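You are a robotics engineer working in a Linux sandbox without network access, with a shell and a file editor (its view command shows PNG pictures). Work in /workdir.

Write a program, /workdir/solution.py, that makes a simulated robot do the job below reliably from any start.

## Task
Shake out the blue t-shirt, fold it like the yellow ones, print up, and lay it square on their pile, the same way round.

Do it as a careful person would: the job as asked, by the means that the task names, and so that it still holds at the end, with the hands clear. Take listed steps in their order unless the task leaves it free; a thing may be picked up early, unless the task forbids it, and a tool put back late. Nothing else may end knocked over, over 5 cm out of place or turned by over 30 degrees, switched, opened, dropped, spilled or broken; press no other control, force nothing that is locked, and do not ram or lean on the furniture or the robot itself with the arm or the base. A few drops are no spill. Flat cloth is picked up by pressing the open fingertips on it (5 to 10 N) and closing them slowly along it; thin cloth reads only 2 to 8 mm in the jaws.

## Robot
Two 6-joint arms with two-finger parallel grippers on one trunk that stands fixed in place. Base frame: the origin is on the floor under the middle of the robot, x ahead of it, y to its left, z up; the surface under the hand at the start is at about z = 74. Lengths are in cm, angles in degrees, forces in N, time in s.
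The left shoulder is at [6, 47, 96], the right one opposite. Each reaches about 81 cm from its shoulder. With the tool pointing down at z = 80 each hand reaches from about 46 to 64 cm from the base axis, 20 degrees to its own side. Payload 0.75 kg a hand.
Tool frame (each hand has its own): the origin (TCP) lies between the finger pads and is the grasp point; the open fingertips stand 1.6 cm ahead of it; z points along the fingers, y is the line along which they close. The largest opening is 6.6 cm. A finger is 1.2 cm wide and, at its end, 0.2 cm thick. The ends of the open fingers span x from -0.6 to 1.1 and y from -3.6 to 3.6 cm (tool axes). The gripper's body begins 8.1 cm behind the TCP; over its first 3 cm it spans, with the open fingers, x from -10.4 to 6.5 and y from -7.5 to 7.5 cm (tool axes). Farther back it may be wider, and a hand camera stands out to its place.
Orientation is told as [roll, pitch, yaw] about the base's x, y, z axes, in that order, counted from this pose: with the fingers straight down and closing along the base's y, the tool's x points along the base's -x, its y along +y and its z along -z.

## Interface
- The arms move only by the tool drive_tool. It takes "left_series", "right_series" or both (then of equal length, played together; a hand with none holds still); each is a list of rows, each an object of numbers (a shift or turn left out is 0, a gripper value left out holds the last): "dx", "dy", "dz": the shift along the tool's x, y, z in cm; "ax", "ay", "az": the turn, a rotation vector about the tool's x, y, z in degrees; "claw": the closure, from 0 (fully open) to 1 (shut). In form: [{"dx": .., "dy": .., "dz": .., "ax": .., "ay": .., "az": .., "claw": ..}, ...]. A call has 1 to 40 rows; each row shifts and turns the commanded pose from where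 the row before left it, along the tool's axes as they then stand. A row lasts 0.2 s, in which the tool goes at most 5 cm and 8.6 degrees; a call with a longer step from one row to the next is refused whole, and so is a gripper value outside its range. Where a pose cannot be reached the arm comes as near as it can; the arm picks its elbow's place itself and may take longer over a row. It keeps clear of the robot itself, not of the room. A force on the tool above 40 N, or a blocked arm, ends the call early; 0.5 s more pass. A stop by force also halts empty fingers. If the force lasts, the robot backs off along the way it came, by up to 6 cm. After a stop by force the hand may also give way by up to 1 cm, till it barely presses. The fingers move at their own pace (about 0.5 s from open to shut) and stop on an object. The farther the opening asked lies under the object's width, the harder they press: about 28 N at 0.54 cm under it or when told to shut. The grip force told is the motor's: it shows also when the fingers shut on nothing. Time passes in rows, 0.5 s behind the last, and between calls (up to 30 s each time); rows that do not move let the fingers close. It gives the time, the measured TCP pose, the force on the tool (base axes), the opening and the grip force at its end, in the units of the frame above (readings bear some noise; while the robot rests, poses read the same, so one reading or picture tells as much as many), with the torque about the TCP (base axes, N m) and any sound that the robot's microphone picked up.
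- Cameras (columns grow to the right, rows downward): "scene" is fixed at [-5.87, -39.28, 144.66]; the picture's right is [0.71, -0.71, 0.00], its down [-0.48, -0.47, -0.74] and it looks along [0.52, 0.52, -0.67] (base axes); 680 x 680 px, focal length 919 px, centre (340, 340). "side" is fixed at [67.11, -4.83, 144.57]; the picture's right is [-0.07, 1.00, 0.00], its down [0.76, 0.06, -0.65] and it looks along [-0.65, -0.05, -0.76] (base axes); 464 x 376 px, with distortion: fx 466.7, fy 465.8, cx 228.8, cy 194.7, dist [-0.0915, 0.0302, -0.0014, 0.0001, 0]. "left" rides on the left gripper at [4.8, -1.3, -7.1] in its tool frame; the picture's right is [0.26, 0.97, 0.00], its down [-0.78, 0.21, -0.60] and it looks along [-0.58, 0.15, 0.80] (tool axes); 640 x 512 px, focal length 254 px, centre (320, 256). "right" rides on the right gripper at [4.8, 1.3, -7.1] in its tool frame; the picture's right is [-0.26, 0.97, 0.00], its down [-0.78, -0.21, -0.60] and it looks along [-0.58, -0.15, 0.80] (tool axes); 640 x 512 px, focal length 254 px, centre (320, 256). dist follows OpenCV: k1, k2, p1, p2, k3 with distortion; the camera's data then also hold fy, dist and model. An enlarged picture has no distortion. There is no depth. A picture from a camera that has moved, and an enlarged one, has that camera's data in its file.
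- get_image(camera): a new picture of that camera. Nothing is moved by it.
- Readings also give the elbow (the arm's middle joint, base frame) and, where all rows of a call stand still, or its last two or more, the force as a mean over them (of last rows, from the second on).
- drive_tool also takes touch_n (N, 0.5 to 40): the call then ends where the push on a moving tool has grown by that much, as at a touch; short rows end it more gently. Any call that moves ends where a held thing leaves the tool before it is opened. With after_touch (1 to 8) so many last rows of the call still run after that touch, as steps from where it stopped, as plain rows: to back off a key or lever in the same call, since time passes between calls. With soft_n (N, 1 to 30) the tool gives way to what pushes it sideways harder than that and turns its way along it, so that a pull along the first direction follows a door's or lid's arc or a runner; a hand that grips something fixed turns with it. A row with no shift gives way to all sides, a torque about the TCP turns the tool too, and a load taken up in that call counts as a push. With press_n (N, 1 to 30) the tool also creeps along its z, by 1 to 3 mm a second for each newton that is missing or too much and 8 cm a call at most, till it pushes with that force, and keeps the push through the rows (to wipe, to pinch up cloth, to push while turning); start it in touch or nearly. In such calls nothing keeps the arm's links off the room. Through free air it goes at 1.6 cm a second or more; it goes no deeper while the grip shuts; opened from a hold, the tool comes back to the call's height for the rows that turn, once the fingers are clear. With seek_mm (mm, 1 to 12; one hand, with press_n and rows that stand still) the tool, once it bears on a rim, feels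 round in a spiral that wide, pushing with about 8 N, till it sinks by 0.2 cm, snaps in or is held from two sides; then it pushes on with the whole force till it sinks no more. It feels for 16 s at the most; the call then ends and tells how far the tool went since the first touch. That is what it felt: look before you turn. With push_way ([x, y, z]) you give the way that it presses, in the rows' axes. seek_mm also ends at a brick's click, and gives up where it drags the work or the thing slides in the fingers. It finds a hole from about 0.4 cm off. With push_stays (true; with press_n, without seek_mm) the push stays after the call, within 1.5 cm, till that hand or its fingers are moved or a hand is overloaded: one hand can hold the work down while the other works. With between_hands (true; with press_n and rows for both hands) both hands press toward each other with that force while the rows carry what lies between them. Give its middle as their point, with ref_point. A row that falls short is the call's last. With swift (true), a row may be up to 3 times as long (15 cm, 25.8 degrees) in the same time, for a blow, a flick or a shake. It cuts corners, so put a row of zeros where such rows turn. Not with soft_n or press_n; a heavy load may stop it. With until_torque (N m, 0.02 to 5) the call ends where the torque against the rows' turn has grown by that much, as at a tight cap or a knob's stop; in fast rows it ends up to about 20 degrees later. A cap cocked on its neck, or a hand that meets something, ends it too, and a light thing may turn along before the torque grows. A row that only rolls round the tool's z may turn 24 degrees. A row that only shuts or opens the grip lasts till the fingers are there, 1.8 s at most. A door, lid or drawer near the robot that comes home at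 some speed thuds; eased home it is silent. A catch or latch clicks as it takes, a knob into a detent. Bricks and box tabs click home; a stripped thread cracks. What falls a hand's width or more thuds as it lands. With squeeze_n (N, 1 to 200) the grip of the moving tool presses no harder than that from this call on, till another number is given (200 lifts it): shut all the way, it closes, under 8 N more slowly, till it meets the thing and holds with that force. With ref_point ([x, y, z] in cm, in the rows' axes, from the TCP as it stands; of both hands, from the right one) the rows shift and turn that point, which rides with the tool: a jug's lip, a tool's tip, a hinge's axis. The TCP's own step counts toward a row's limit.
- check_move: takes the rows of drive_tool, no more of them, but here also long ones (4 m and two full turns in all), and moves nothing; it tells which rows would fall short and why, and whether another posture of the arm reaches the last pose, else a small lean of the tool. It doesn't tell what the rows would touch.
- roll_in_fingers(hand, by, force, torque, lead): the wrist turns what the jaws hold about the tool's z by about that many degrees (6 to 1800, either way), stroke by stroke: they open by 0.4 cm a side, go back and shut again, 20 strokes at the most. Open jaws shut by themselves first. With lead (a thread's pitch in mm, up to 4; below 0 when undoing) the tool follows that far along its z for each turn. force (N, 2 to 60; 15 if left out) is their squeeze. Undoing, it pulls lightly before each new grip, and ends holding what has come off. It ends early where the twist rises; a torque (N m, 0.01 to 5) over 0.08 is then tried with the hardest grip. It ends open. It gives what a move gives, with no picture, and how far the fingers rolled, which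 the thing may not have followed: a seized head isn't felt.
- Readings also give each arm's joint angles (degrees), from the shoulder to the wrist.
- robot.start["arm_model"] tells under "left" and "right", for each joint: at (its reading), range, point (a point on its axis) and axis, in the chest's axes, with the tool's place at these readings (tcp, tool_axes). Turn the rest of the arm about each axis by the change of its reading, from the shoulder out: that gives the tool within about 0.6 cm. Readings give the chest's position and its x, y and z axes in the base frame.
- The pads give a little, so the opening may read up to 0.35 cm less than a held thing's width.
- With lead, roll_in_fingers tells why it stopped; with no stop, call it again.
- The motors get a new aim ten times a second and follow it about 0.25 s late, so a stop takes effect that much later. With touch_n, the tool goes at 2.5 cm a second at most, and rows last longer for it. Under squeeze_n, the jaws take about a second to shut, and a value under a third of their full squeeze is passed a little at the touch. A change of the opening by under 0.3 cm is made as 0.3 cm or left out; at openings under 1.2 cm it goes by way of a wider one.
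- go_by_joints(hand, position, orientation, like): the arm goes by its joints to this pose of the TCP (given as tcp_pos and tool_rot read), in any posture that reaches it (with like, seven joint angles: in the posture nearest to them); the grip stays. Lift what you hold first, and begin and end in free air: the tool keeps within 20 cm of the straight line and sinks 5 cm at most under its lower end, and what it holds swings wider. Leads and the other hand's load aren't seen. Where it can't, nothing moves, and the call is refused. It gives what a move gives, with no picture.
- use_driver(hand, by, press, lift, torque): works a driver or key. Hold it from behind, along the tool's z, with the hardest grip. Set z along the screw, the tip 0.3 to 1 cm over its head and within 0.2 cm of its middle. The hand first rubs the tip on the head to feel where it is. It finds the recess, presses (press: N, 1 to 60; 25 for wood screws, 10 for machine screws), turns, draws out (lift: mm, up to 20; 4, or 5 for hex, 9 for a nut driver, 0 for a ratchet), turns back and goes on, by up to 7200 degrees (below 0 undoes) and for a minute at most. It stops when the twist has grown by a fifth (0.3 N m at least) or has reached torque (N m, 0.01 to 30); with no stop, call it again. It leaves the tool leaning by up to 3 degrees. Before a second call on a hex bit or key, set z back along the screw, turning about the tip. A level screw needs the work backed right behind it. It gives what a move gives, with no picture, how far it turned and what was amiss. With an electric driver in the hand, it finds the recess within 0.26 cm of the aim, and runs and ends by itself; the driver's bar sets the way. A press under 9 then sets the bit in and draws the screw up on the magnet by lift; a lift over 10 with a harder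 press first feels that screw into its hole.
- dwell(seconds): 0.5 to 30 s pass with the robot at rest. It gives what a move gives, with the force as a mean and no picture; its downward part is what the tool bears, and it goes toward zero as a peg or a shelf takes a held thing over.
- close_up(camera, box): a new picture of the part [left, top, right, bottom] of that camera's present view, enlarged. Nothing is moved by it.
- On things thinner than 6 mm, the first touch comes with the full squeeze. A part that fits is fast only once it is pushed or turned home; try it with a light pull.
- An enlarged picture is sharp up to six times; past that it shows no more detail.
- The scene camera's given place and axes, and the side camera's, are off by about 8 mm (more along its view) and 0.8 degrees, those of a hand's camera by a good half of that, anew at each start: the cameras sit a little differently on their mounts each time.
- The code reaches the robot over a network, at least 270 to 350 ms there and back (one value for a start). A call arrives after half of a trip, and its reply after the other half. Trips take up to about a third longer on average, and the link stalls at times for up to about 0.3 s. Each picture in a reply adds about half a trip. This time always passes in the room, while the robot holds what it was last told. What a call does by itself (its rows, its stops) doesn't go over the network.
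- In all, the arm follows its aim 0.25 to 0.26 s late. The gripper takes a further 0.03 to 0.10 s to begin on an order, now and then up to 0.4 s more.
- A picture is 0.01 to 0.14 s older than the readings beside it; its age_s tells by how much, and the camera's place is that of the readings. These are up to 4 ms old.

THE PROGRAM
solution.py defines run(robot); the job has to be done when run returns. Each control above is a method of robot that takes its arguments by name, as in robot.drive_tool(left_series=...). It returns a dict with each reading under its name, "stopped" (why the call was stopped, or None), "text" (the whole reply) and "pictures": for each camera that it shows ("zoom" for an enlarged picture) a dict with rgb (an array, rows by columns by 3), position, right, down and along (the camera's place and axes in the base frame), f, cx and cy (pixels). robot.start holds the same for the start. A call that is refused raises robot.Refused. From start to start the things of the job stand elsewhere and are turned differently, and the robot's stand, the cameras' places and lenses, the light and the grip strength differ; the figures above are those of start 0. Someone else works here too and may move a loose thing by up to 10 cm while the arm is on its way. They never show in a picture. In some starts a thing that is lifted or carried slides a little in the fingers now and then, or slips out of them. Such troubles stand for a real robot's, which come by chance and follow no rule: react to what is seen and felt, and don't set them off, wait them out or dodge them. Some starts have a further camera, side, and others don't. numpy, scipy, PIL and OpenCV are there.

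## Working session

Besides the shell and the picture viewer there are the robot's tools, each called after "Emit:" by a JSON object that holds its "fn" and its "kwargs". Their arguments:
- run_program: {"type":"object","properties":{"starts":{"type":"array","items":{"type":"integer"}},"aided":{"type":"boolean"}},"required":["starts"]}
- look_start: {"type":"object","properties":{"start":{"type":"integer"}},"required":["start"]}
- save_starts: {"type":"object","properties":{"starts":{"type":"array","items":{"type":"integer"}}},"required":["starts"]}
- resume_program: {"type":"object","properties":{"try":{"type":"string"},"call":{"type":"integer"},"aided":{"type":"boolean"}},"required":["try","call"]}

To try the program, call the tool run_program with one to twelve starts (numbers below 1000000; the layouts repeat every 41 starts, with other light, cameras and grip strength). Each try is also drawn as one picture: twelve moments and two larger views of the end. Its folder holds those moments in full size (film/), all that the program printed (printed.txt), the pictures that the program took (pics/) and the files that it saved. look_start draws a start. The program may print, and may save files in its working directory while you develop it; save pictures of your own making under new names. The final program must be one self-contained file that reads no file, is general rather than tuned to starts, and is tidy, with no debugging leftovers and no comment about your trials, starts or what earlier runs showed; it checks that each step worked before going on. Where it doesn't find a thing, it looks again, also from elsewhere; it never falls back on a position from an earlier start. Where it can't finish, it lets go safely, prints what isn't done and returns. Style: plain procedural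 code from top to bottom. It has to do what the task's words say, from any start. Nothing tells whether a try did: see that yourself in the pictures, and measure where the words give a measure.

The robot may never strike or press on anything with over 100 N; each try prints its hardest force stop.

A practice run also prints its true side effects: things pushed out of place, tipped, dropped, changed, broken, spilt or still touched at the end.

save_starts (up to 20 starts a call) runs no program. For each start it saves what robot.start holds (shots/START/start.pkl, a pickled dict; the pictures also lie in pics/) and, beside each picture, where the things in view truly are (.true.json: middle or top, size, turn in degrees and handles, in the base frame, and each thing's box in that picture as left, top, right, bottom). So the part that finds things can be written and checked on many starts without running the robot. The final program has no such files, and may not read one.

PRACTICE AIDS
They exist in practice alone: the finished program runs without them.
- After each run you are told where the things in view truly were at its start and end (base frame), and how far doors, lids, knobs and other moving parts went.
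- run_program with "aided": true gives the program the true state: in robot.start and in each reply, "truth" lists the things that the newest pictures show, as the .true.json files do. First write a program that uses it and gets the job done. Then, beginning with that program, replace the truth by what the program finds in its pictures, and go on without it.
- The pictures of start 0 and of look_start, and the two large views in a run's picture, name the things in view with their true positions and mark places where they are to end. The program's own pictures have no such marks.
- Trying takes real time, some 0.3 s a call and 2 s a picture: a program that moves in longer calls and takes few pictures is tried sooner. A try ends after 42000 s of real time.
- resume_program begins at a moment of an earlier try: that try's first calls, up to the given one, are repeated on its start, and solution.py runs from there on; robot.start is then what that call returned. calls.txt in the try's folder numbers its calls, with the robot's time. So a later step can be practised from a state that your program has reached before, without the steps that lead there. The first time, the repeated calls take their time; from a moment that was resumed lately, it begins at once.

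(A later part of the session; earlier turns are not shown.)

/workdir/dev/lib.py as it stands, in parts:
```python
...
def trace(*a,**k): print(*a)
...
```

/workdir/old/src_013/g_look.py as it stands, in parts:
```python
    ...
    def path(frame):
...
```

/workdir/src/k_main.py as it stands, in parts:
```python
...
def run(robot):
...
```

```bash
cd /workdir; for s in 73 74 75 76 78 79 80 102 111 113 137 142; do echo "== $s $(grep ^variant runs/015_start$s/trace.txt)"; grep -E '^(top |flaws|reach|lay )' runs/015_start$s/trace.txt | cut -c1-170; grep -E '^(STEP|MISHAP|hem|lie)' runs/015_start$s/trace.txt | awk '{ if($1=="hem") printf "h%.0f ", $2; else if($1=="MISHAP") printf "[%s] ", $0; else if($1=="STEP" && $2=="lay_on_pile") printf "| "; else if ($1=="STEP" && $2!="fold_side" && $2!="spread_by_hem") printf "%s ", substr($2,1,12);}'; echo; done
```

```text
== 73 variant {'n': 0, 'taut': 0.7, 'cap': 1.0}
reach (array([ 0.99, -0.14]), np.float64(23.560709062476025)) 10.25 8.20
lay 21.56 23.56 -3.12 [array([31.8, 27.3, 79.3]), array([30.2, 16.9, 80.6])]
top [-11.96 -10.16  12.11  11.71] -1.50 23.39 21.55 0.91 [-6.19  0.4 ] 1.90 1.98
flaws []
| h292 spread_by_co | h15 | | | | h196 spread_by_co drag_into_la | h272 spread_by_co | h74 spread_by_co | h113 spread_by_co | h100 spread_by_co [MISHAP an arm fell short] | h100 spread_by_co | h100 spread_by_co | h145 spread_by_co | h167 spread_by_co | h97 spread_by_co | h99 spread_by_co [MISHAP the cloth slipped out] 
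== 74 variant {'n': 0, 'taut': 0.7, 'cap': 3.0}
reach (array([ 0.99, -0.13]), np.float64(23.342576780219265)) 10.34 8.80
lay 21.34 23.34 -8.78 [array([33.9, 27.2, 79.3]), array([32.5, 16.7, 80.6])]
top [-11.   -10.62  11.95   9.39] -4.00 22.29 19.66 0.92 [-6.24  0.29] 1.65 3.04
flaws []
| h290 spread_by_co | h17 | | | | h201 spread_by_co drag_into_la | h258 spread_by_co | h118 spread_by_co | h44 spread_by_co | h78 spread_by_co | h150 spread_by_co | h113 spread_by_co | h200 spread_by_co | h102 spread_by_co | h159 spread_by_co | h145 spread_by_co 
== 75 variant {'n': 0, 'taut': 1.0, 'cap': 1.0}
reach (array([ 1.  , -0.05]), np.float64(23.109292798699283)) 10.81 8.60
lay 21.11 23.11 0.81 [array([31.4, 26.2, 79.8]), array([30.7, 15. , 81.1])]
top [-10.99 -11.16  11.32  10.38] 1.50 21.61 21.28 0.89 [-5.98 -0.32] 2.05 2.04
flaws []
| h290 spread_by_co | h11 | | | | h220 spread_by_co drag_into_la | h185 spread_by_co | h50 spread_by_co | h111 spread_by_co | h125 spread_by_co | h17 | h18 | h24 | h30 | h33 | h23 
== 76 variant {'n': 0, 'taut': 1.0, 'cap': 3.0}
reach (array([ 0.99, -0.13]), np.float64(25.372813803072564)) 10.63 8.40
lay 21.37 25.37 -5.42 [array([31.8, 27.9, 79.3]), array([30.2, 16.8, 80.6])]
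top [-11.33 -11.29  11.82   9.25] -3.00 22.77 20.11 0.92 [-5.67 -0.55] 1.85 2.42
flaws []
| h285 spread_by_co | h11 | | | | h201 spread_by_co drag_into_la [MISHAP the pinch missed] | h220 spread_by_co drag_into_la | h263 spread_by_co | h143 spread_by_co | h89 spread_by_co | h23 | h25 | h28 | h44 | h55 spread_by_co | h103 spread_by_co 
== 78 variant {'n': 0, 'taut': 0.7, 'cap': 1.0}
reach (array([ 0.99, -0.11]), np.float64(23.357589888346162)) 10.81 8.60
lay 21.36 23.36 -5.82 [array([32.1, 27.3, 79.3]), array([30.8, 16.8, 80.6])]
top [-11.57 -10.64  11.4    9.66] -3.00 22.42 19.91 0.95 [-5.39  0.48] 1.10 3.94
flaws []
| h290 spread_by_co | h12 | | | | h224 spread_by_co drag_into_la | h225 spread_by_co | h137 spread_by_co | h85 spread_by_co | h22 | h23 | h32 | h23 | h22 | h17 | h22 
== 79 variant {'n': 0, 'taut': 0.7, 'cap': 3.0}
reach (array([ 0.99, -0.12]), np.float64(24.44010341684179)) 10.48 8.80
lay 20.94 24.44 -4.88 [array([33.2, 26.9, 79.8]), array([31.8, 16.3, 81.1])]
top [-10.91  -8.99  11.83  10.29] 1.50 22.32 18.91 0.91 [-5.8   0.12] 1.66 2.26
flaws []
| h288 spread_by_co | h13 | | | | h218 spread_by_co drag_into_la | h273 spread_by_co | h82 spread_by_co | h101 spread_by_co | h114 spread_by_co | h121 spread_by_co | h121 spread_by_co | h84 spread_by_co | h76 spread_by_co | h158 spread_by_co | h30 spread_by_co 
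== 80 variant {'n': 0, 'taut': 1.0, 'cap': 1.0}
reach (array([ 0.99, -0.14]), np.float64(23.03643779858012)) 9.94 8.56
lay 21.04 23.04 -8.31 [array([33.6, 27. , 79.8]), array([31.9, 15.9, 81.1])]
top [-11.   -10.55  11.57   8.79] -1.50 22.08 19.02 0.94 [-6.29 -0.03] 1.24 1.90
flaws []
| h290 spread_by_co | h15 | | | | h196 spread_by_co drag_into_la [MISHAP the cloth slipped out] | h242 spread_by_co | h88 spread_by_co | h131 spread_by_co | h96 spread_by_co | h86 spread_by_co | h27 | h28 | h27 | h29 | h26 
== 102 variant {'n': 0, 'taut': 1.0, 'cap': 3.0}
reach (array([ 1.  , -0.06]), np.float64(23.75936614945176)) 11.12 8.79
lay 21.26 23.76 1.85 [array([31.5, 26.9, 79.8]), array([30.7, 15.7, 81.1])]
top [-11.27 -10.05  12.65  10.81] 0.50 23.19 20.66 0.93 [-7.   -0.47] 1.07 2.95
flaws []
| h285 spread_by_co | h16 | | | h96 spread_by_co | h86 spread_by_co | h82 spread_by_co | h10 | | | | h201 spread_by_co drag_into_la | h190 spread_by_co | h61 spread_by_co | h120 spread_by_co | h81 spread_by_co 
== 111 variant {'n': 0, 'taut': 0.7, 'cap': 1.0}
reach (array([ 0.99, -0.15]), np.float64(23.264992992960185)) 10.31 8.59
lay 21.26 23.26 -7.22 [array([33.7, 27.6, 79.3]), array([32. , 17.1, 80.6])]
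top [-11.02 -10.99  11.32   9.84] -0.50 21.80 20.52 0.91 [-6.09 -0.14] 1.88 2.61
flaws []
| h289 spread_by_co | h14 | | | | h227 spread_by_co drag_into_la | h257 spread_by_co | h142 spread_by_co | h84 spread_by_co | h22 | h21 | h36 | h18 | h23 | h28 | h28 
== 113 variant {'n': 0, 'taut': 0.7, 'cap': 3.0}
reach (array([ 1.  , -0.02]), np.float64(21.497952643036985)) 12.38 10.00
lay 21.00 21.50 0.56 [array([31.2, 27.3, 79.8]), array([30.9, 16.7, 81.1])]
top [-11.03  -9.45  11.37  10.16] 3.50 21.59 19.46 0.93 [-6.01 -0.91] 1.53 2.25
flaws []
| h286 spread_by_co | h15 | | | | h213 spread_by_co drag_into_la | h241 spread_by_co [MISHAP the shirt has been moved] | h241 spread_by_co | h103 spread_by_co | h127 spread_by_co | h98 spread_by_co | h152 spread_by_co | h171 spread_by_co | h102 spread_by_co | h99 spread_by_co [MISHAP the pinch missed] | h102 spread_by_co 
== 137 variant {'n': 0, 'taut': 1.0, 'cap': 1.0}
reach (array([ 1.  , -0.05]), np.float64(23.219824992629345)) 10.14 7.80
lay 21.22 23.22 -1.14 [array([31.6, 25.8, 79.8]), array([30.9, 14.6, 81.1])]
top [-11.06  -9.34  11.43   9.54] 1.00 21.77 18.70 0.93 [-5.94  0.13] 1.62 4.78
flaws ['it is creased']
reach (array([ 0.99, -0.14]), np.float64(23.219824992629345)) 8.00 6.60
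lay 21.22 23.22 -6.81 [array([33.4, 25.2, 79.8]), array([31.8, 14.1, 81.1])]
top [-10.56 -10.87  11.89  10.97] 3.50 21.69 21.31 0.87 [-5.94  0.01] 2.51 3.23
flaws ['it is not square']
| h290 spread_by_co | h14 | | | | h218 spread_by_co drag_into_la | h153 spread_by_co | h168 spread_by_co | h140 spread_by_co | h90 spread_by_co | h15 | | | 
== 142 variant {'n': 0, 'taut': 1.0, 'cap': 3.0}
reach (array([ 1.  , -0.02]), np.float64(22.557038094469508)) 11.66 9.40
lay 21.06 22.56 0.55 [array([31. , 26.9, 79.8]), array([30.7, 15.7, 81.1])]
top [-11.03 -10.24  11.53   9.58] -1.00 22.10 19.50 0.91 [-5.93 -0.52] 1.65 2.35
flaws []
| h282 spread_by_co | h16 | | | | h229 spread_by_co drag_into_la | h301 spread_by_co | h140 spread_by_co | h110 spread_by_co | h110 spread_by_co | h102 spread_by_co | h123 spread_by_co | h13 | h18 | h19 | h17 
```

```bash
cd /workdir; cat dev/big.py; ls runs/015_start73 | head -50; ls runs/015_start73/i*
```

```text
from lib import *
import lib
def groups(run):
    V=ready(run); ks=[int(os.path.basename(f)[1:4]) for f in sorted(glob.glob(f'/workdir/runs/{run}/i*seen.jpg'))]
    return {k:[V[j] for j in sorted(V) if j<=k][-int(os.environ.get('NV',4)):] for k in ks}
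def hi(views,box,s=10,z=74.3,ticks=True):
    X,Y=np.mgrid[box[1]:box[0]:-1/s,box[3]:box[2]:-1/s]; best=np.full(X.shape,999.); im=np.zeros(X.shape+(3,),np.uint8)
    for v in views:
        C,R=camera_pose(v); r=(np.dstack([X,Y,0*X+z])-C)@R; px=(v.f*r[...,:2]/np.maximum(r[...,2:],1e-3)+v.centre).astype(np.float32).clip(-9,9999)
        a=cv2.remap(v.rgb,px,None,cv2.INTER_CUBIC); ok=cv2.remap((~S.fingers[v.hand]).astype(np.uint8),px,None,0)>0
        sl=np.where(ok,np.hypot(X-C[0],Y-C[1])/(C[2]-z),999); im[sl<best]=a[sl<best]; best=np.minimum(best,sl)
    if ticks:
        for x in range(-100,100,10):
            if box[0]<x<box[1]: cv2.putText(im,'-%d'%x,(0,int((box[1]-x)*s)+4),0,.4,(255,255,255))
            if box[2]<x<box[3]: cv2.putText(im,'|%d'%x,(int((box[3]-x)*s)-1,im.shape[0]-4),0,.4,(255,255,255))
    return im
if __name__=='__main__':
    # big.py out scale cols box run:idx,idx ...
    out,s,cols=sys.argv[1],float(sys.argv[2]),int(sys.argv[3]); box=eval(sys.argv[4]); ims=[];lab=[]
    for a in sys.argv[5:]:
        run,idx=a.split(':'); r,st=run.split('_'); G=groups(f'{r}_start{st}'); ks=list(G)
        for i in idx.split(','):
            if -len(ks)<=int(i)<len(ks): ims.append(hi(G[ks[int(i)]],box,s)); lab.append(f'{st}:{ks[int(i)]}')
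            else: ims.append(np.zeros((4,4,3),np.uint8)); lab.append('')
    grid(ims,cols,f'/workdir/v/{out}.jpg',labels=lab)
calls.txt
film
film.png
i032_seen.jpg
i053_seen.jpg
i071_seen.jpg
i086_seen.jpg
i101_seen.jpg
i125_seen.jpg
i126_top_side.jpg
i132_seen.jpg
i147_seen.jpg
i176_seen.jpg
i193_seen.jpg
i211_seen.jpg
i221_seen.jpg
i237_seen.jpg
i253_seen.jpg
i269_seen.jpg
i289_seen.jpg
i307_seen.jpg
i325_end_side.jpg
pics
printed.txt
solution.py
trace.txt
v004.pkl
v004.png
v005.pkl
v005.png
v007.pkl
v007.png
v008.pkl
v008.png
v010.pkl
v010.png
v011.pkl
v011.png
v013.pkl
v013.png
v014.pkl
v014.png
v016.pkl
v016.png
v017.pkl
v017.png
v019.pkl
v019.png
v020.pkl
v020.png
runs/015_start73/i032_seen.jpg
runs/015_start73/i053_seen.jpg
runs/015_start73/i071_seen.jpg
runs/015_start73/i086_seen.jpg
runs/015_start73/i101_seen.jpg
runs/015_start73/i125_seen.jpg
runs/015_start73/i126_top_side.jpg
runs/015_start73/i132_seen.jpg
runs/015_start73/i147_seen.jpg
runs/015_start73/i176_seen.jpg
runs/015_start73/i193_seen.jpg
runs/015_start73/i211_seen.jpg
runs/015_start73/i221_seen.jpg
runs/015_start73/i237_seen.jpg
runs/015_start73/i253_seen.jpg
runs/015_start73/i269_seen.jpg
runs/015_start73/i289_seen.jpg
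runs/015_start73/i307_seen.jpg
runs/015_start73/i325_end_side.jpg
```

```bash
cd /workdir/dev; python3 big.py a 4.5 5 '(18,76,-32,32)' 015_75:-6,-5,-4,-3,-2 015_78:-7,-6,-5,-4,-3 015_111:-7,-6,-5,-4,-3 015_142:-5,-4,-3,-2,-1 015_80:-5,-4,-3,-2,-1 && echo ok
```

```text
ok
```

View /workdir/v/a.jpg

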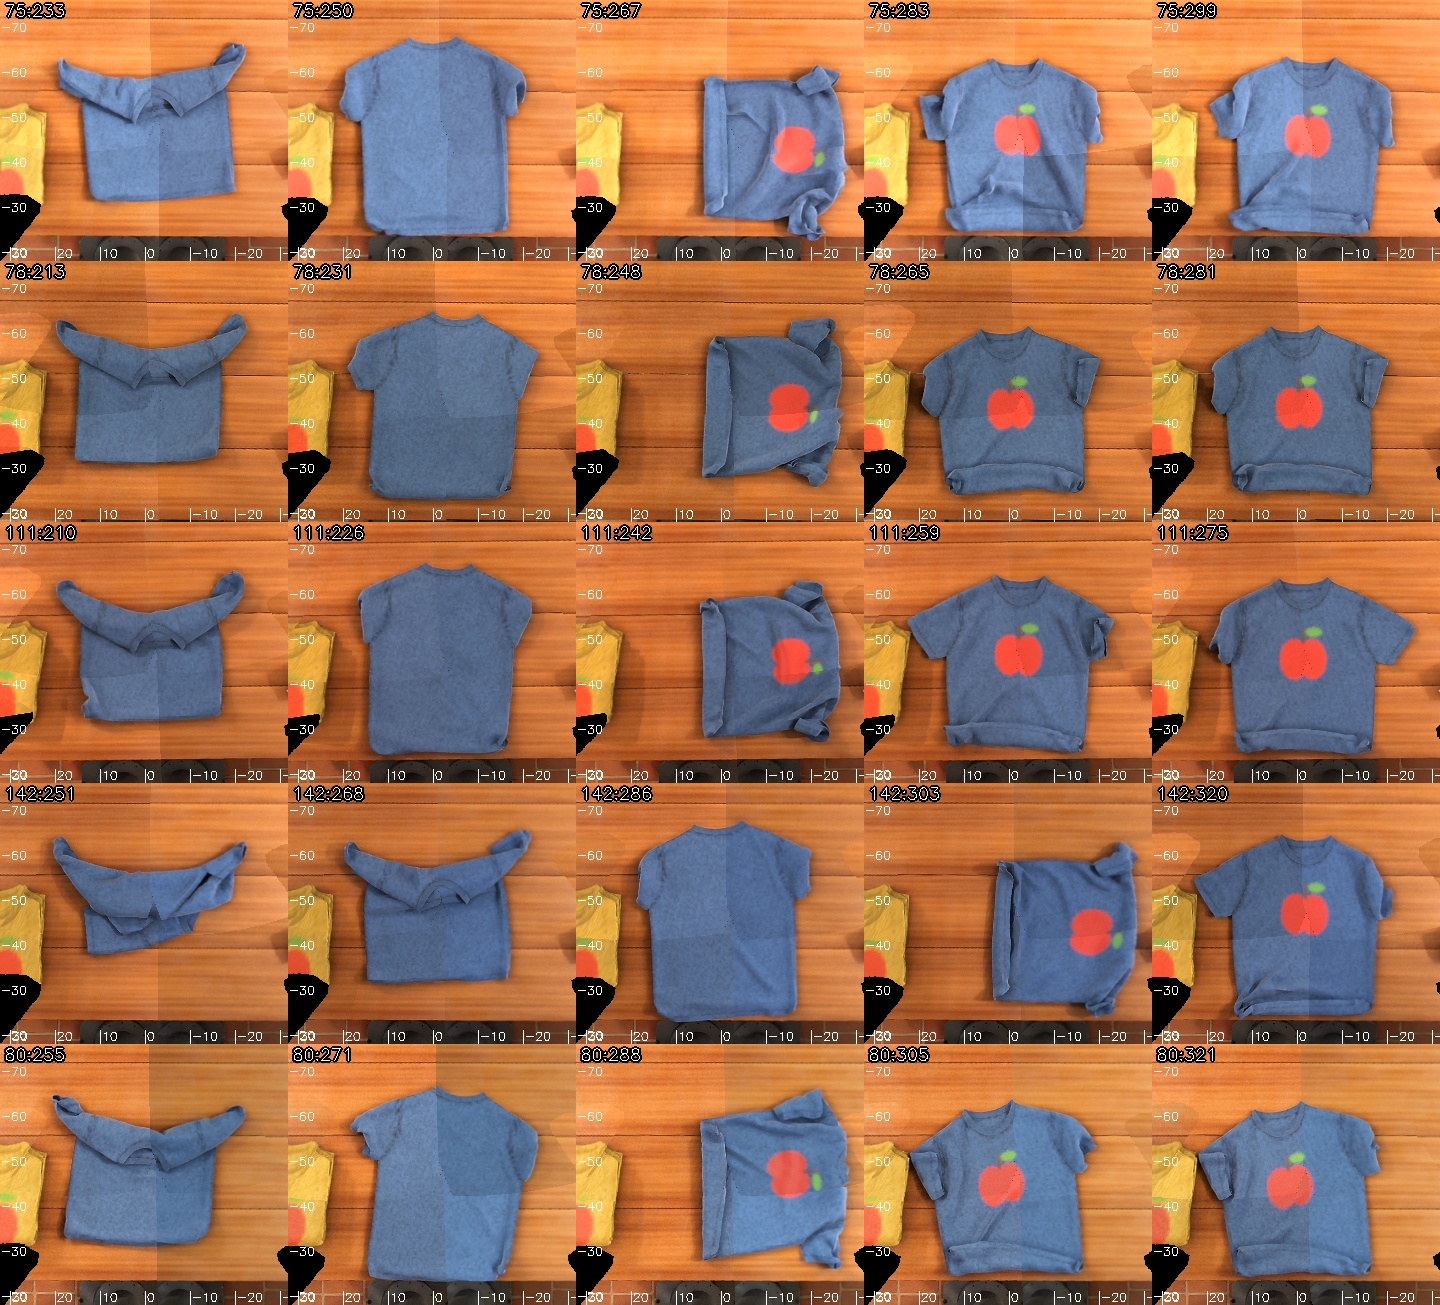

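```bash
cd /workdir/dev; python3 big.py a 2.8 9 '(18,74,-30,30)' 015_73:7,8,9,10,11,12,13,14,15 015_74:7,8,9,10,11,12,13,14,15 015_79:7,8,9,10,11,12,13,14,15 015_113:7,8,9,10,11,12,13,14,15 015_142:7,8,9,10,11,12,13,14,15 015_76:8,9,10,11,12,13,14,15,16 015_137:7,8,9,10,11,12,13,14,15 015_102:2,3,4,5,6,7,8,9,10 && echo ok
```

```text
ok
```

View /workdir/v/a.jpg

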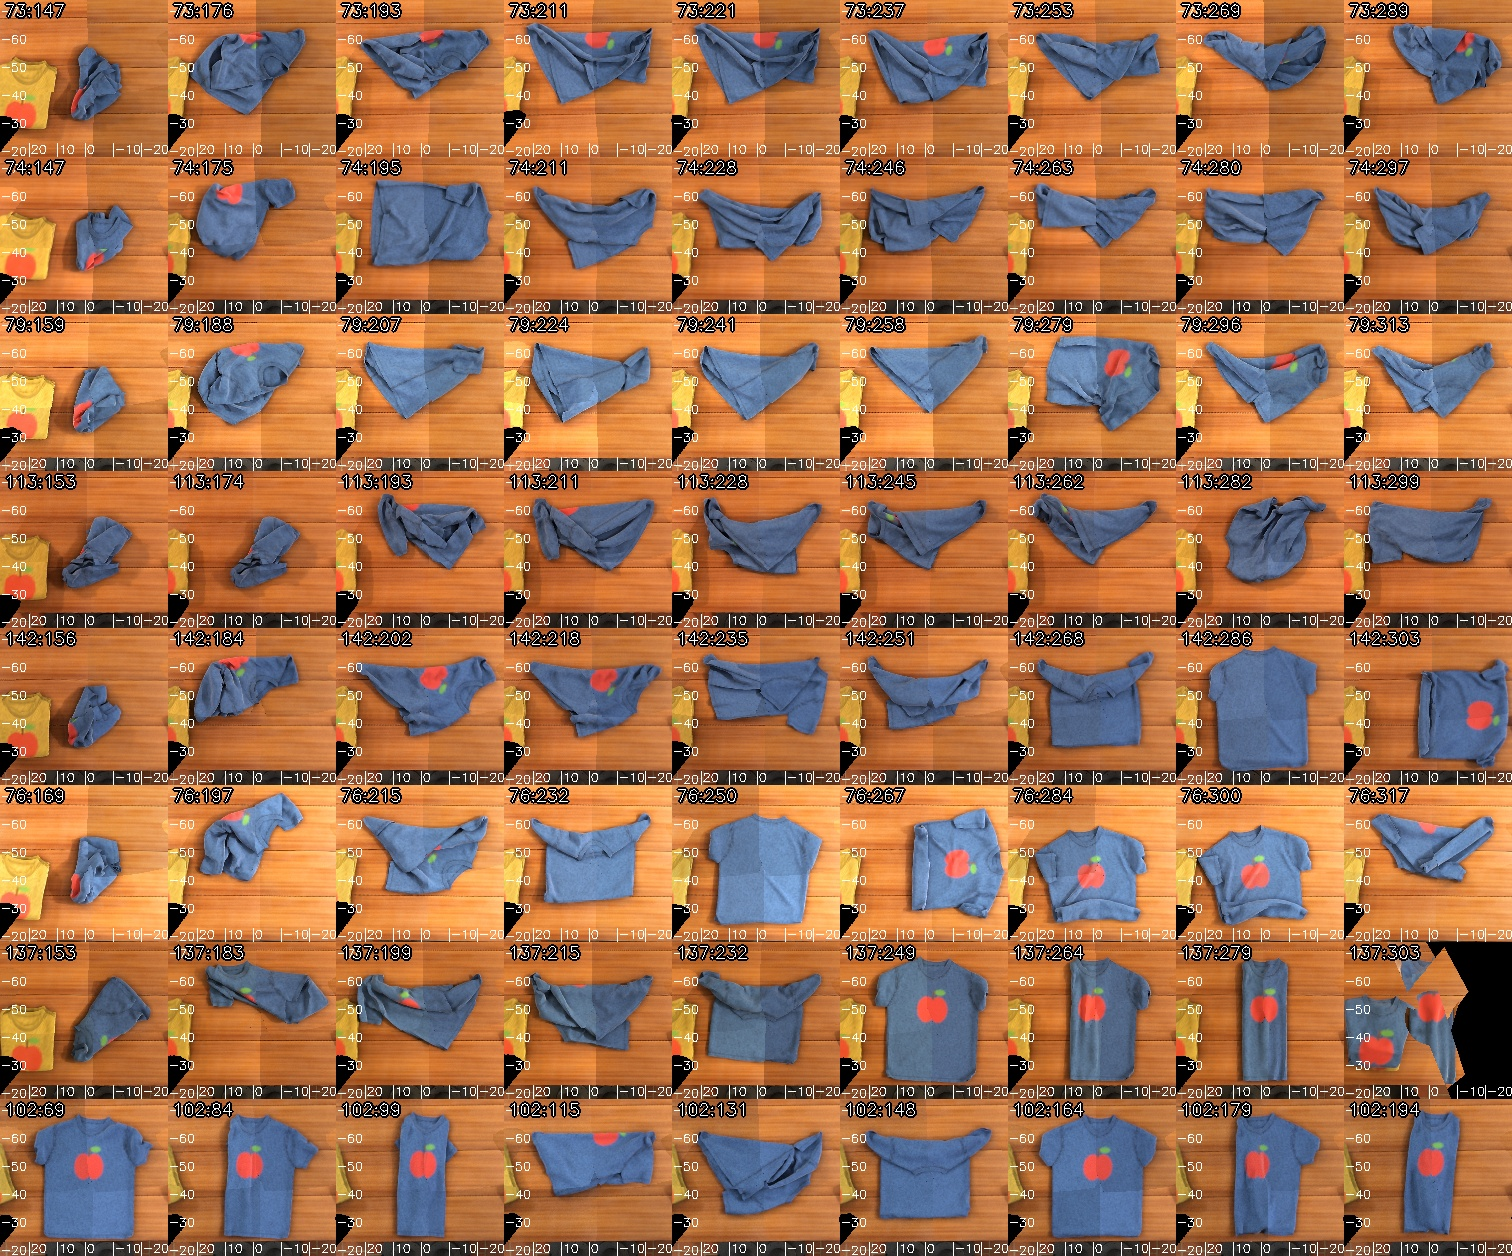

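```bash
cd /workdir/dev; cat t22.py t21.py t24.py | head -80; cat lib.py | head -60
```

```text
# final packages: ortho view + oblique view
from lib import *
import big
ims=[];lab=[]
for a in sys.argv[1:]:
    r,s=a.split('_'); d=f'/workdir/runs/{r}_start{s}/'; txt=open(d+'trace.txt').read()
    if '\ntop ' not in txt: continue
    os.environ['NV']='2'; G=big.groups(f'{r}_start{s}')
    t=txt[:txt.rindex('\ntop ')]; n=int(re.findall(r'#(\d+)',t)[-1])
    P=[l for l in t.split('\n') if l.startswith('pile')][-1]; c=np.array(P.split('[')[1].split(']')[0].split(),float)
    ims.append(big.hi(G[n][:1],(c[0]-15,c[0]+15,c[1]-15,c[1]+15),11,z=79.2)); lab.append(s)
    f=sorted(glob.glob(d+'i*_top_s*.jpg'))[-1]; im=cv2.imread(f)[...,::-1]; r_,g,b=np.moveaxis(im.astype(int),2,0); m=largest((b-r_>25)&(cv2.dilate(((r_>120)&(g>0.72*r_)&(b<0.45*g)).astype(np.uint8),np.ones((61,61)))>0))
    y,x=[int(v.mean()) for v in np.nonzero(m)] if m.any() else (200,200); h=75 if im.shape[0]<500 else 110
    im=cv2.copyMakeBorder(im,h,h,h,h,0)[y:y+2*h,x:x+2*h]; ims.append(cv2.resize(im,(330,330),interpolation=cv2.INTER_CUBIC)); lab.append('')
grid(ims,6,'/workdir/v/a.jpg',labels=lab)
# per-side widths of strip and package
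from lib import *
import lib,big
lib.trace=lambda *a,**k:None
def last(d,key,before=None):
    t=open(d+'trace.txt').read()
    if before: t=t.split('\n'+before)[0]
    return [l for l in t.split('\n') if l.startswith(key)][-1]
def sides(sh,c,up,ats):
    o=[]
    for a in ats:
        try: e=ends_of(sh,c+a*up,-left_of(up)); o.append((e-c)@left_of(up)*[1,-1])
        except IndexError: o.append([0,0])
    return np.array(o).T
for a in sys.argv[1:]:
    r,s=a.split('_'); run=f'{r}_start{s}'; d=f'/workdir/runs/{run}/'
    txt=open(d+'trace.txt').read()
    if '\ntop ' not in txt: continue
    os.environ['NV']='4'; G=big.groups(run); ks=list(G)
    n=int(re.findall(r'#(\d+)',txt.split('\nlay ')[0])[-1]); k=max(k for k in ks if k<n); kt=min(k for k in ks if k>n)
    sh=find_shirt(G[k],0.3); ink=GRID[sh.ink].mean(0); up=heading(float(last(d,'lie','lay ').split(']')[1].split()[0]))
    st=sides(sh,ink,up,[-22,-12,-4,4,11])
    P=last(d,'pile','top '); pu=heading(float(P.split(']')[1].split()[0]))
    t=find_shirt(G[kt][-2:],5.0); ti=GRID[t.ink].mean(0); pk=sides(t,ti,pu,[-3.5,0,4,8,11,13])
    v=last(d,'variant'); 
    print(a,v[8:120]); 
    for i in (0,1): print('   ','LR'[i],' '.join('%4.1f'%x for x in st[i]),' -> ',' '.join('%4.1f'%x for x in pk[i]), '  ', '%.1f'%(pk[i].max()-st[i][2:].mean()))
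import sys,re,glob,numpy as np
np.set_printoptions(suppress=True,precision=1,linewidth=200)
R=[]
for d in sorted(sum([glob.glob(f'/workdir/runs/{b}_*') for b in sys.argv[1:]],[])):
    t=open(d+'/trace.txt').read()
    L=[l for l in t.split('\n') if re.match('lie|fold|pinch',l)]
    F=[i for i,l in enumerate(L) if l.startswith('fold')]
    if len(F)<2: continue
    num=lambda l:[float(x) for x in re.findall(r'-?\d+\.?\d*',l)]
    row=[]
    for i in F[:2]:
        a,p,f,b=num(L[i-2]),num(L[i-1]),num(L[i]),num(L[i+1]) if i+1<len(L) and L[i+1].startswith('lie') else [0]*7
        far,near=(p[:4],p[4:]) if p[0]>p[4] else (p[4:],p[:4])
        row+=[a[0]+a[5]-far[0],far[1],near[1],f[0],f[1],b[1]-a[1],b[2]-a[2],b[3],b[4]]
    T=[num(l) for l in t.split('\n') if l.startswith('top [')]
    print(d[-11:],np.array(row[:9]),np.array(row[9:]),T[0][3:5] if T else ''); R.append(row)
R=np.array(R); print(R.mean(0)); print(R.std(0)); y=R[:,16]-R[:,7]; print('unroll',y.mean(),y.std(),np.array([np.corrcoef(R[:,k],y)[0,1] for k in range(18)])*10)
import os, sys, glob, pickle, json, time
def _src(parts): return ''.join(open(f).read() for f in sorted(glob.glob('/workdir/src/*.py')) if os.path.basename(f)[0] in parts)
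for _f in sorted(glob.glob('/workdir/src/[a-y]_*.py')): exec(compile(open(_f).read(),_f,'exec'))
np.set_printoptions(suppress=True,linewidth=200,precision=2)
def trace(*a,**k): print(*a)
from util import load, grid
def setup(s):
    st=pickle.load(open(f'/workdir/shots/{s%41 if s%41<40 else 0}/start.pkl','rb')); read_arms(st); S.offset={h:np.zeros(12) for h in HANDS}; return st
def loadv(run):
    out={}
    for f in sorted(glob.glob(f'/workdir/runs/{run}/v*.pkl')):
        d,off,truth=pickle.load(open(f,'rb')); v=SimpleNamespace(**d); v.rgb=cv2.imread(f[:-4]+'.png')[...,::-1].copy(); v.truth=truth; v.off=off
        out[int(os.path.basename(f)[1:4])]=v
    return out
def ready(run):
    setup(0); V=loadv(run); L=list(V.values()); S.offset=L[-1].off
    S.fingers={h:find_fingers([v for v in L[:12] if v.hand==h]) for h in HANDS}
    return V
def orth(v,box=(12,82,-50,35),s=6,z=74.2):
    C,R=camera_pose(v); K=np.array([[v.f,0,v.centre[0]],[0,v.f,v.centre[1]],[0,0,1]])
    H=K@R.T@np.array([[0,-1/s,box[1]-C[0]],[-1/s,0,box[3]-C[1]],[0,0,z-C[2]]]); size=(int((box[3]-box[2])*s),int((box[1]-box[0])*s))
    return cv2.warpPerspective(v.rgb,H,size,flags=cv2.WARP_INVERSE_MAP|cv2.INTER_LINEAR)
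_t=open('/workdir/dev/tracer.py').read(); exec(_t[_t.index('def show('):])
```

```bash
cd /workdir/dev; sed -i "s/t=txt\[:txt.rindex('\\\\ntop ')\]/t=txt[:(txt.index if os.environ.get('FIRST') else txt.rindex)('\\\\ntop ')]/; s/i\*_top_s\*.jpg'))\[-1\]/i*_top_s*.jpg'))[0 if os.environ.get('FIRST') else -1]/" t22.py; B="015_73 015_74 015_75 015_76 015_78 015_79 015_80 015_102 015_111 015_113 015_137 015_142"; FIRST=1 python3 t22.py $B && python3 t21.py $B
```

```text
015_73 {'n': 0, 'taut': 0.7, 'cap': 1.0}
    L  9.0  7.6  7.8  8.0  8.4  ->   8.4  9.0  9.4 10.0 10.2 10.2    2.1
    R  7.2  7.4  7.2  7.2  7.0  ->   9.0  9.6 10.2 11.0 11.2 11.2    4.1
015_74 {'n': 0, 'taut': 0.7, 'cap': 3.0}
    L  8.0  8.0  7.6  7.6  8.0  ->   8.2  8.2  8.4  8.8  9.2  9.0    1.5
    R  8.0  8.0  7.8  8.4  8.8  ->   8.4  8.8  9.6 10.0 10.4 10.2    2.1
015_75 {'n': 0, 'taut': 1.0, 'cap': 1.0}
    L  8.8  9.0  8.8  9.0  9.2  ->   9.0  9.4  9.6 10.8 11.2 11.2    2.2
    R  7.4  7.4  7.6  7.6  8.0  ->   7.4  8.2  8.8  9.6 10.0 10.2    2.5
015_76 {'n': 0, 'taut': 1.0, 'cap': 3.0}
    L  8.2  8.6  8.8  9.0  9.0  ->   9.2  9.8 10.2 10.2 10.4  9.6    1.5
    R  7.4  7.4  7.8  8.0  8.4  ->   7.8  8.2  8.8  9.4  9.8  9.8    1.7
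015_78 {'n': 0, 'taut': 0.7, 'cap': 1.0}
    L  9.4  9.4  9.0  8.8  8.8  ->   9.4  9.0  9.2  9.2  9.0  8.8    0.5
    R  9.0  8.8  8.8  9.0  9.2  ->   9.0  9.6 10.2 10.4 10.4 10.6    1.6
015_79 {'n': 0, 'taut': 0.7, 'cap': 3.0}
    L  8.0  7.8  7.8  7.8  7.8  ->   7.4  8.0  8.6  9.2  9.6  9.6    1.8
    R  8.0  7.6  7.6  7.6  8.0  ->   8.4  8.4  9.2  9.4  9.6  8.8    1.9
015_80 {'n': 0, 'taut': 1.0, 'cap': 1.0}
    L  8.2  8.2  8.2  8.0  8.0  ->   8.8  9.2  9.2  9.6  9.4  9.2    1.5
    R  7.8  8.0  7.8  9.0  8.2  ->   8.2  8.4  9.0  9.6  9.6  9.4    1.3
015_102 {'n': 0, 'taut': 1.0, 'cap': 3.0}
    L  8.2  9.0  8.6  8.4  7.8  ->   9.6  9.8 10.2 10.8 11.0 10.8    2.7
    R  8.2  8.4  8.8  9.2  9.8  ->   8.8  9.4  9.4  9.8  9.6  9.6    0.5
015_111 {'n': 0, 'taut': 0.7, 'cap': 1.0}
    L  8.2  8.6  8.8  9.0  9.6  ->   9.2  8.8  9.6 10.0 10.2 10.2    1.1
    R  7.0  7.6  7.8  8.2  8.8  ->   7.2  8.2  9.0  9.6 10.2 10.0    1.9
015_113 {'n': 0, 'taut': 0.7, 'cap': 3.0}
    L  8.6  9.2  9.0  9.2 10.0  ->   9.6  9.8 10.0 10.8 11.2 11.0    1.8
    R  7.2  7.4  7.6  8.0  8.4  ->   7.8  7.8  8.2  8.4  8.4  8.2    0.4
015_137 {'n': 0, 'taut': 1.0, 'cap': 1.0}
    L  8.0  7.6  7.4  7.2  7.4  ->   7.6  8.0  8.4  9.0  9.4  9.4    2.1
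    R  8.6  8.4  8.0  7.8  8.0  ->   8.4  8.4  8.8  9.0  9.4  9.2    1.5
015_142 {'n': 0, 'taut': 1.0, 'cap': 3.0}
    L  9.2  9.0  8.8  8.6  8.6  ->   9.2  9.4  9.8 10.2 10.4 10.4    1.7
    R  7.6  7.8  7.4  7.6  7.8  ->   7.0  8.0  8.4  9.0  9.2  9.2    1.6
```

View /workdir/v/a.jpg

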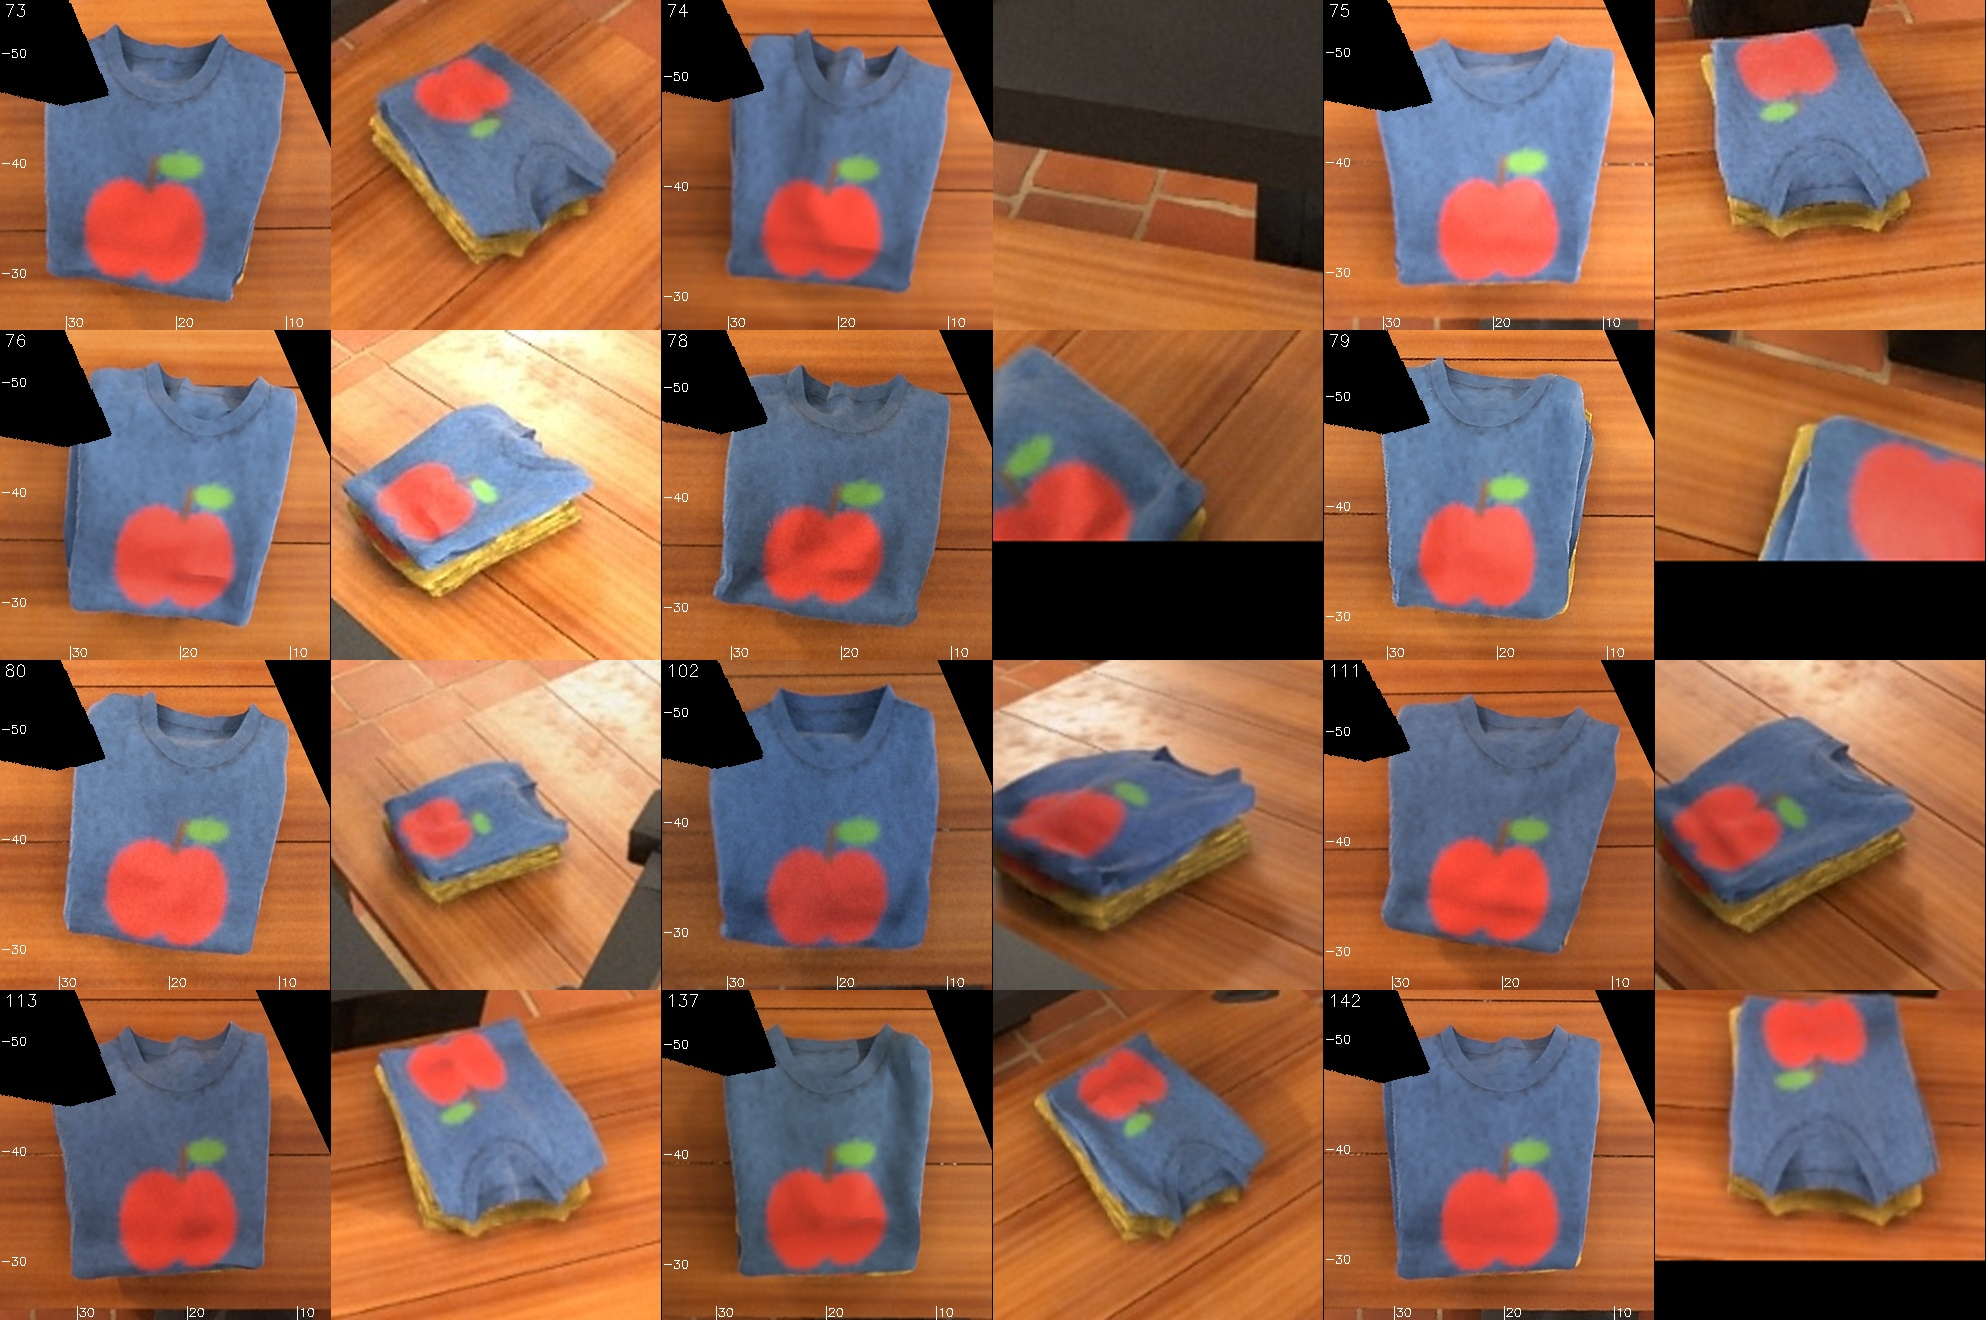

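```bash
cd /workdir/dev; cat > t29.py <<'E'
# growth per side against grip width at the cross-fold pinch
import subprocess,sys,re,glob,os,numpy as np
runs=[os.path.basename(d).replace('start','') for b in sys.argv[1:] for d in sorted(glob.glob(f'/workdir/runs/{b}_*'))]
out=subprocess.run(['python3','t21.py']+runs,capture_output=True,text=True); L=out.stdout.strip().split('\n'); print(out.stderr[-300:])
R=[]
for i in range(0,len(L),3):
    a=L[i].split()[0]; r,s=a.split('_'); t=open(f'/workdir/runs/{r}_start{s}/trace.txt').read(); pre,post=t.split('\nlay ')[:2]
    w=[float(x) for x in re.findall(r' w (\S+)',pre)[-2:]]; w2=[float(x) for x in re.findall(r' w (\S+)',post)[:2]]
    F=re.findall(r'F \[(.*?)\]',pre)[-2:]; pin=[l for l in pre.split('\n') if l.startswith('pinch')][-1]; p=[float(x) for x in re.findall(r'-?\d+\.?\d*',pin)]
    row=''
    for k in (0,1):
        v=[float(x) for x in re.findall(r'-?\d+\.\d',L[i+1+k])]; st,pk=np.array(v[:5]),np.array(v[5:11])
        R.append([k,w[k],w2[k],st[2:].mean(),pk[:2].mean()-st[2],pk.max()-st[2:].mean(),pk.max(),float(F[k].replace(',',' ').split()[2]),p[4*k+3]])
        row+='  | w %.2f %.2f strip %.1f fold %+.1f collar %+.1f = %.1f Fz %5.1f lean %2.0f'%tuple(R[-1][1:])
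    print('%-8s'%a,row)
R=np.array(R); np.save('/tmp/t29.npy',R); np.set_printoptions(precision=2,suppress=True); print(np.corrcoef(R.T)[[4,5,6]])
E
python3 t29.py 013 014 015
```

```text
013_42     | w 0.76 0.73 strip 7.9 fold +0.0 collar +2.5 = 10.4 Fz   4.0 lean 21  | w 0.76 0.73 strip 9.1 fold +0.1 collar +1.5 = 10.6 Fz   6.5 lean 39
013_46     | w 0.69 0.67 strip 9.2 fold -0.4 collar +1.2 = 10.4 Fz   8.9 lean 21  | w 0.80 0.67 strip 8.8 fold -0.1 collar -0.4 = 8.4 Fz  15.5 lean 39
013_47     | w 0.64 0.64 strip 9.2 fold +0.0 collar +0.2 = 9.4 Fz   9.9 lean 21  | w 0.67 0.64 strip 8.5 fold -0.1 collar +0.5 = 9.0 Fz  13.3 lean 39
013_48     | w 0.65 0.62 strip 8.1 fold -0.1 collar +1.5 = 9.6 Fz   3.3 lean 21  | w 0.82 0.50 strip 8.5 fold +0.5 collar +0.7 = 9.2 Fz   8.2 lean 39
013_49     | w 0.70 0.66 strip 8.9 fold +0.0 collar +1.9 = 10.8 Fz   9.6 lean 21  | w 0.74 0.66 strip 8.3 fold +0.6 collar +0.9 = 9.2 Fz  13.3 lean 39
013_50     | w 0.87 0.81 strip 8.5 fold +0.8 collar +1.7 = 10.2 Fz  11.2 lean 21  | w 0.84 0.78 strip 8.4 fold +0.7 collar +2.0 = 10.4 Fz  16.8 lean 39
013_53     | w 0.81 0.73 strip 8.2 fold +0.1 collar +1.6 = 9.8 Fz   8.3 lean 21  | w 0.76 0.70 strip 8.5 fold +0.5 collar +1.3 = 9.8 Fz  14.9 lean 39
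013_55     | w 0.82 0.73 strip 8.6 fold -0.3 collar +0.4 = 9.0 Fz  12.3 lean 21  | w 0.66 0.63 strip 8.9 fold -0.8 collar -0.3 = 8.6 Fz  17.4 lean 39
013_56     | w 0.77 0.74 strip 8.1 fold -0.4 collar +0.9 = 9.0 Fz   9.0 lean 21  | w 0.84 0.74 strip 8.3 fold -0.6 collar -0.7 = 7.6 Fz  12.6 lean 39
013_57     | w 0.81 0.76 strip 8.9 fold +0.0 collar +0.7 = 9.6 Fz  13.3 lean 21  | w 0.59 0.54 strip 8.0 fold -1.0 collar -0.4 = 7.6 Fz  14.3 lean 39
013_60     | w 0.73 0.70 strip 9.0 fold -1.1 collar +0.4 = 9.4 Fz  10.1 lean 21  | w 0.88 0.77 strip 8.5 fold -1.9 collar -0.5 = 8.0 Fz  14.3 lean 39
014_62     | w 0.76 0.68 strip 9.6 fold +0.3 collar +1.0 = 10.6 Fz  12.6 lean 21  | w 0.70 0.65 strip 8.5 fold +0.4 collar +0.5 = 9.0 Fz  11.3 lean 39
014_64     | w 0.65 0.65 strip 10.1 fold +0.4 collar +1.3 = 11.4 Fz  11.5 lean 21  | w 0.93 0.84 strip 8.9 fold +0.1 collar +0.3 = 9.2 Fz  13.8 lean 39
014_65     | w 0.67 0.64 strip 8.0 fold +0.4 collar +1.6 = 9.6 Fz  10.7 lean 21  | w 0.71 0.69 strip 8.5 fold +0.4 collar +1.3 = 9.8 Fz  11.0 lean 39
014_67     | w 0.70 0.66 strip 8.5 fold +0.1 collar +1.5 = 10.0 Fz  12.3 lean 21  | w 0.70 0.65 strip 9.2 fold +0.6 collar +1.0 = 10.2 Fz  13.1 lean 39
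014_69     | w 0.70 0.68 strip 9.9 fold +0.1 collar +1.9 = 11.8 Fz  11.0 lean 21  | w 0.75 0.70 strip 8.8 fold +0.3 collar +1.2 = 10.0 Fz  15.8 lean 39
014_71     | w 0.72 0.68 strip 8.5 fold -0.2 collar +1.9 = 10.4 Fz  12.8 lean 21  | w 0.68 0.65 strip 9.3 fold +0.3 collar +1.3 = 10.6 Fz  13.7 lean 39
014_85     | w 0.67 0.67 strip 9.0 fold +0.1 collar +1.0 = 10.0 Fz  12.5 lean 21  | w 0.74 0.70 strip 8.7 fold +0.7 collar +1.3 = 10.0 Fz  15.5 lean 39
015_102    | w 0.83 0.39 strip 8.3 fold +1.1 collar +2.7 = 11.0 Fz  13.1 lean 21  | w 0.42 0.39 strip 9.3 fold +0.3 collar +0.5 = 9.8 Fz  15.8 lean 39
015_111    | w 0.68 0.65 strip 9.1 fold +0.2 collar +1.1 = 10.2 Fz  10.8 lean 21  | w 0.73 0.68 strip 8.3 fold -0.1 collar +1.9 = 10.2 Fz  16.7 lean 39
015_113    | w 0.68 0.65 strip 9.4 fold +0.7 collar +1.8 = 11.2 Fz   9.5 lean 21  | w 0.70 0.68 strip 8.0 fold +0.2 collar +0.4 = 8.4 Fz  14.4 lean 39
015_137    | w 0.73 0.69 strip 7.3 fold +0.4 collar +2.1 = 9.4 Fz  10.4 lean 21  | w 0.76 0.69 strip 7.9 fold +0.4 collar +1.5 = 9.4 Fz  14.0 lean 39
015_142    | w 0.72 0.70 strip 8.7 fold +0.5 collar +1.7 = 10.4 Fz  10.3 lean 21  | w 0.74 0.67 strip 7.6 fold +0.1 collar +1.6 = 9.2 Fz  14.9 lean 39
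015_73     | w 0.87 0.55 strip 8.1 fold +0.9 collar +2.1 = 10.2 Fz  10.5 lean 21  | w 0.66 0.64 strip 7.1 fold +2.1 collar +4.1 = 11.2 Fz  14.2 lean 39
015_74     | w 0.67 0.64 strip 7.7 fold +0.6 collar +1.5 = 9.2 Fz  10.1 lean 21  | w 0.70 0.67 strip 8.3 fold +0.8 collar +2.1 = 10.4 Fz  14.3 lean 39
015_75     | w 0.67 0.63 strip 9.0 fold +0.4 collar +2.2 = 11.2 Fz  12.9 lean 21  | w 0.78 0.70 strip 7.7 fold +0.2 collar +2.5 = 10.2 Fz  13.1 lean 39
015_76     | w 0.68 0.65 strip 8.9 fold +0.7 collar +1.5 = 10.4 Fz   9.5 lean 21  | w 0.90 0.74 strip 8.1 fold +0.2 collar +1.7 = 9.8 Fz  17.0 lean 39
015_78     | w 0.67 0.64 strip 8.9 fold +0.2 collar +0.5 = 9.4 Fz  13.1 lean 21  | w 0.78 0.72 strip 9.0 fold +0.5 collar +1.6 = 10.6 Fz  12.8 lean 39
015_79     | w 0.67 0.64 strip 7.8 fold -0.1 collar +1.8 = 9.6 Fz  10.1 lean 21  | w 0.64 0.62 strip 7.7 fold +0.8 collar +1.9 = 9.6 Fz  13.8 lean 39
015_80     | w 0.65 0.61 strip 8.1 fold +0.8 collar +1.5 = 9.6 Fz  12.3 lean 21  | w 0.61 0.50 strip 8.3 fold +0.5 collar +1.3 = 9.6 Fz  14.3 lean 39
[[ 0.01 -0.09 -0.24 -0.17  1.    0.69  0.56  0.04  0.01]
 [-0.22 -0.01 -0.08 -0.33  0.69  1.    0.76 -0.18 -0.22]
 [-0.34 -0.1  -0.06  0.37  0.56  0.76  1.   -0.19 -0.34]]
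```

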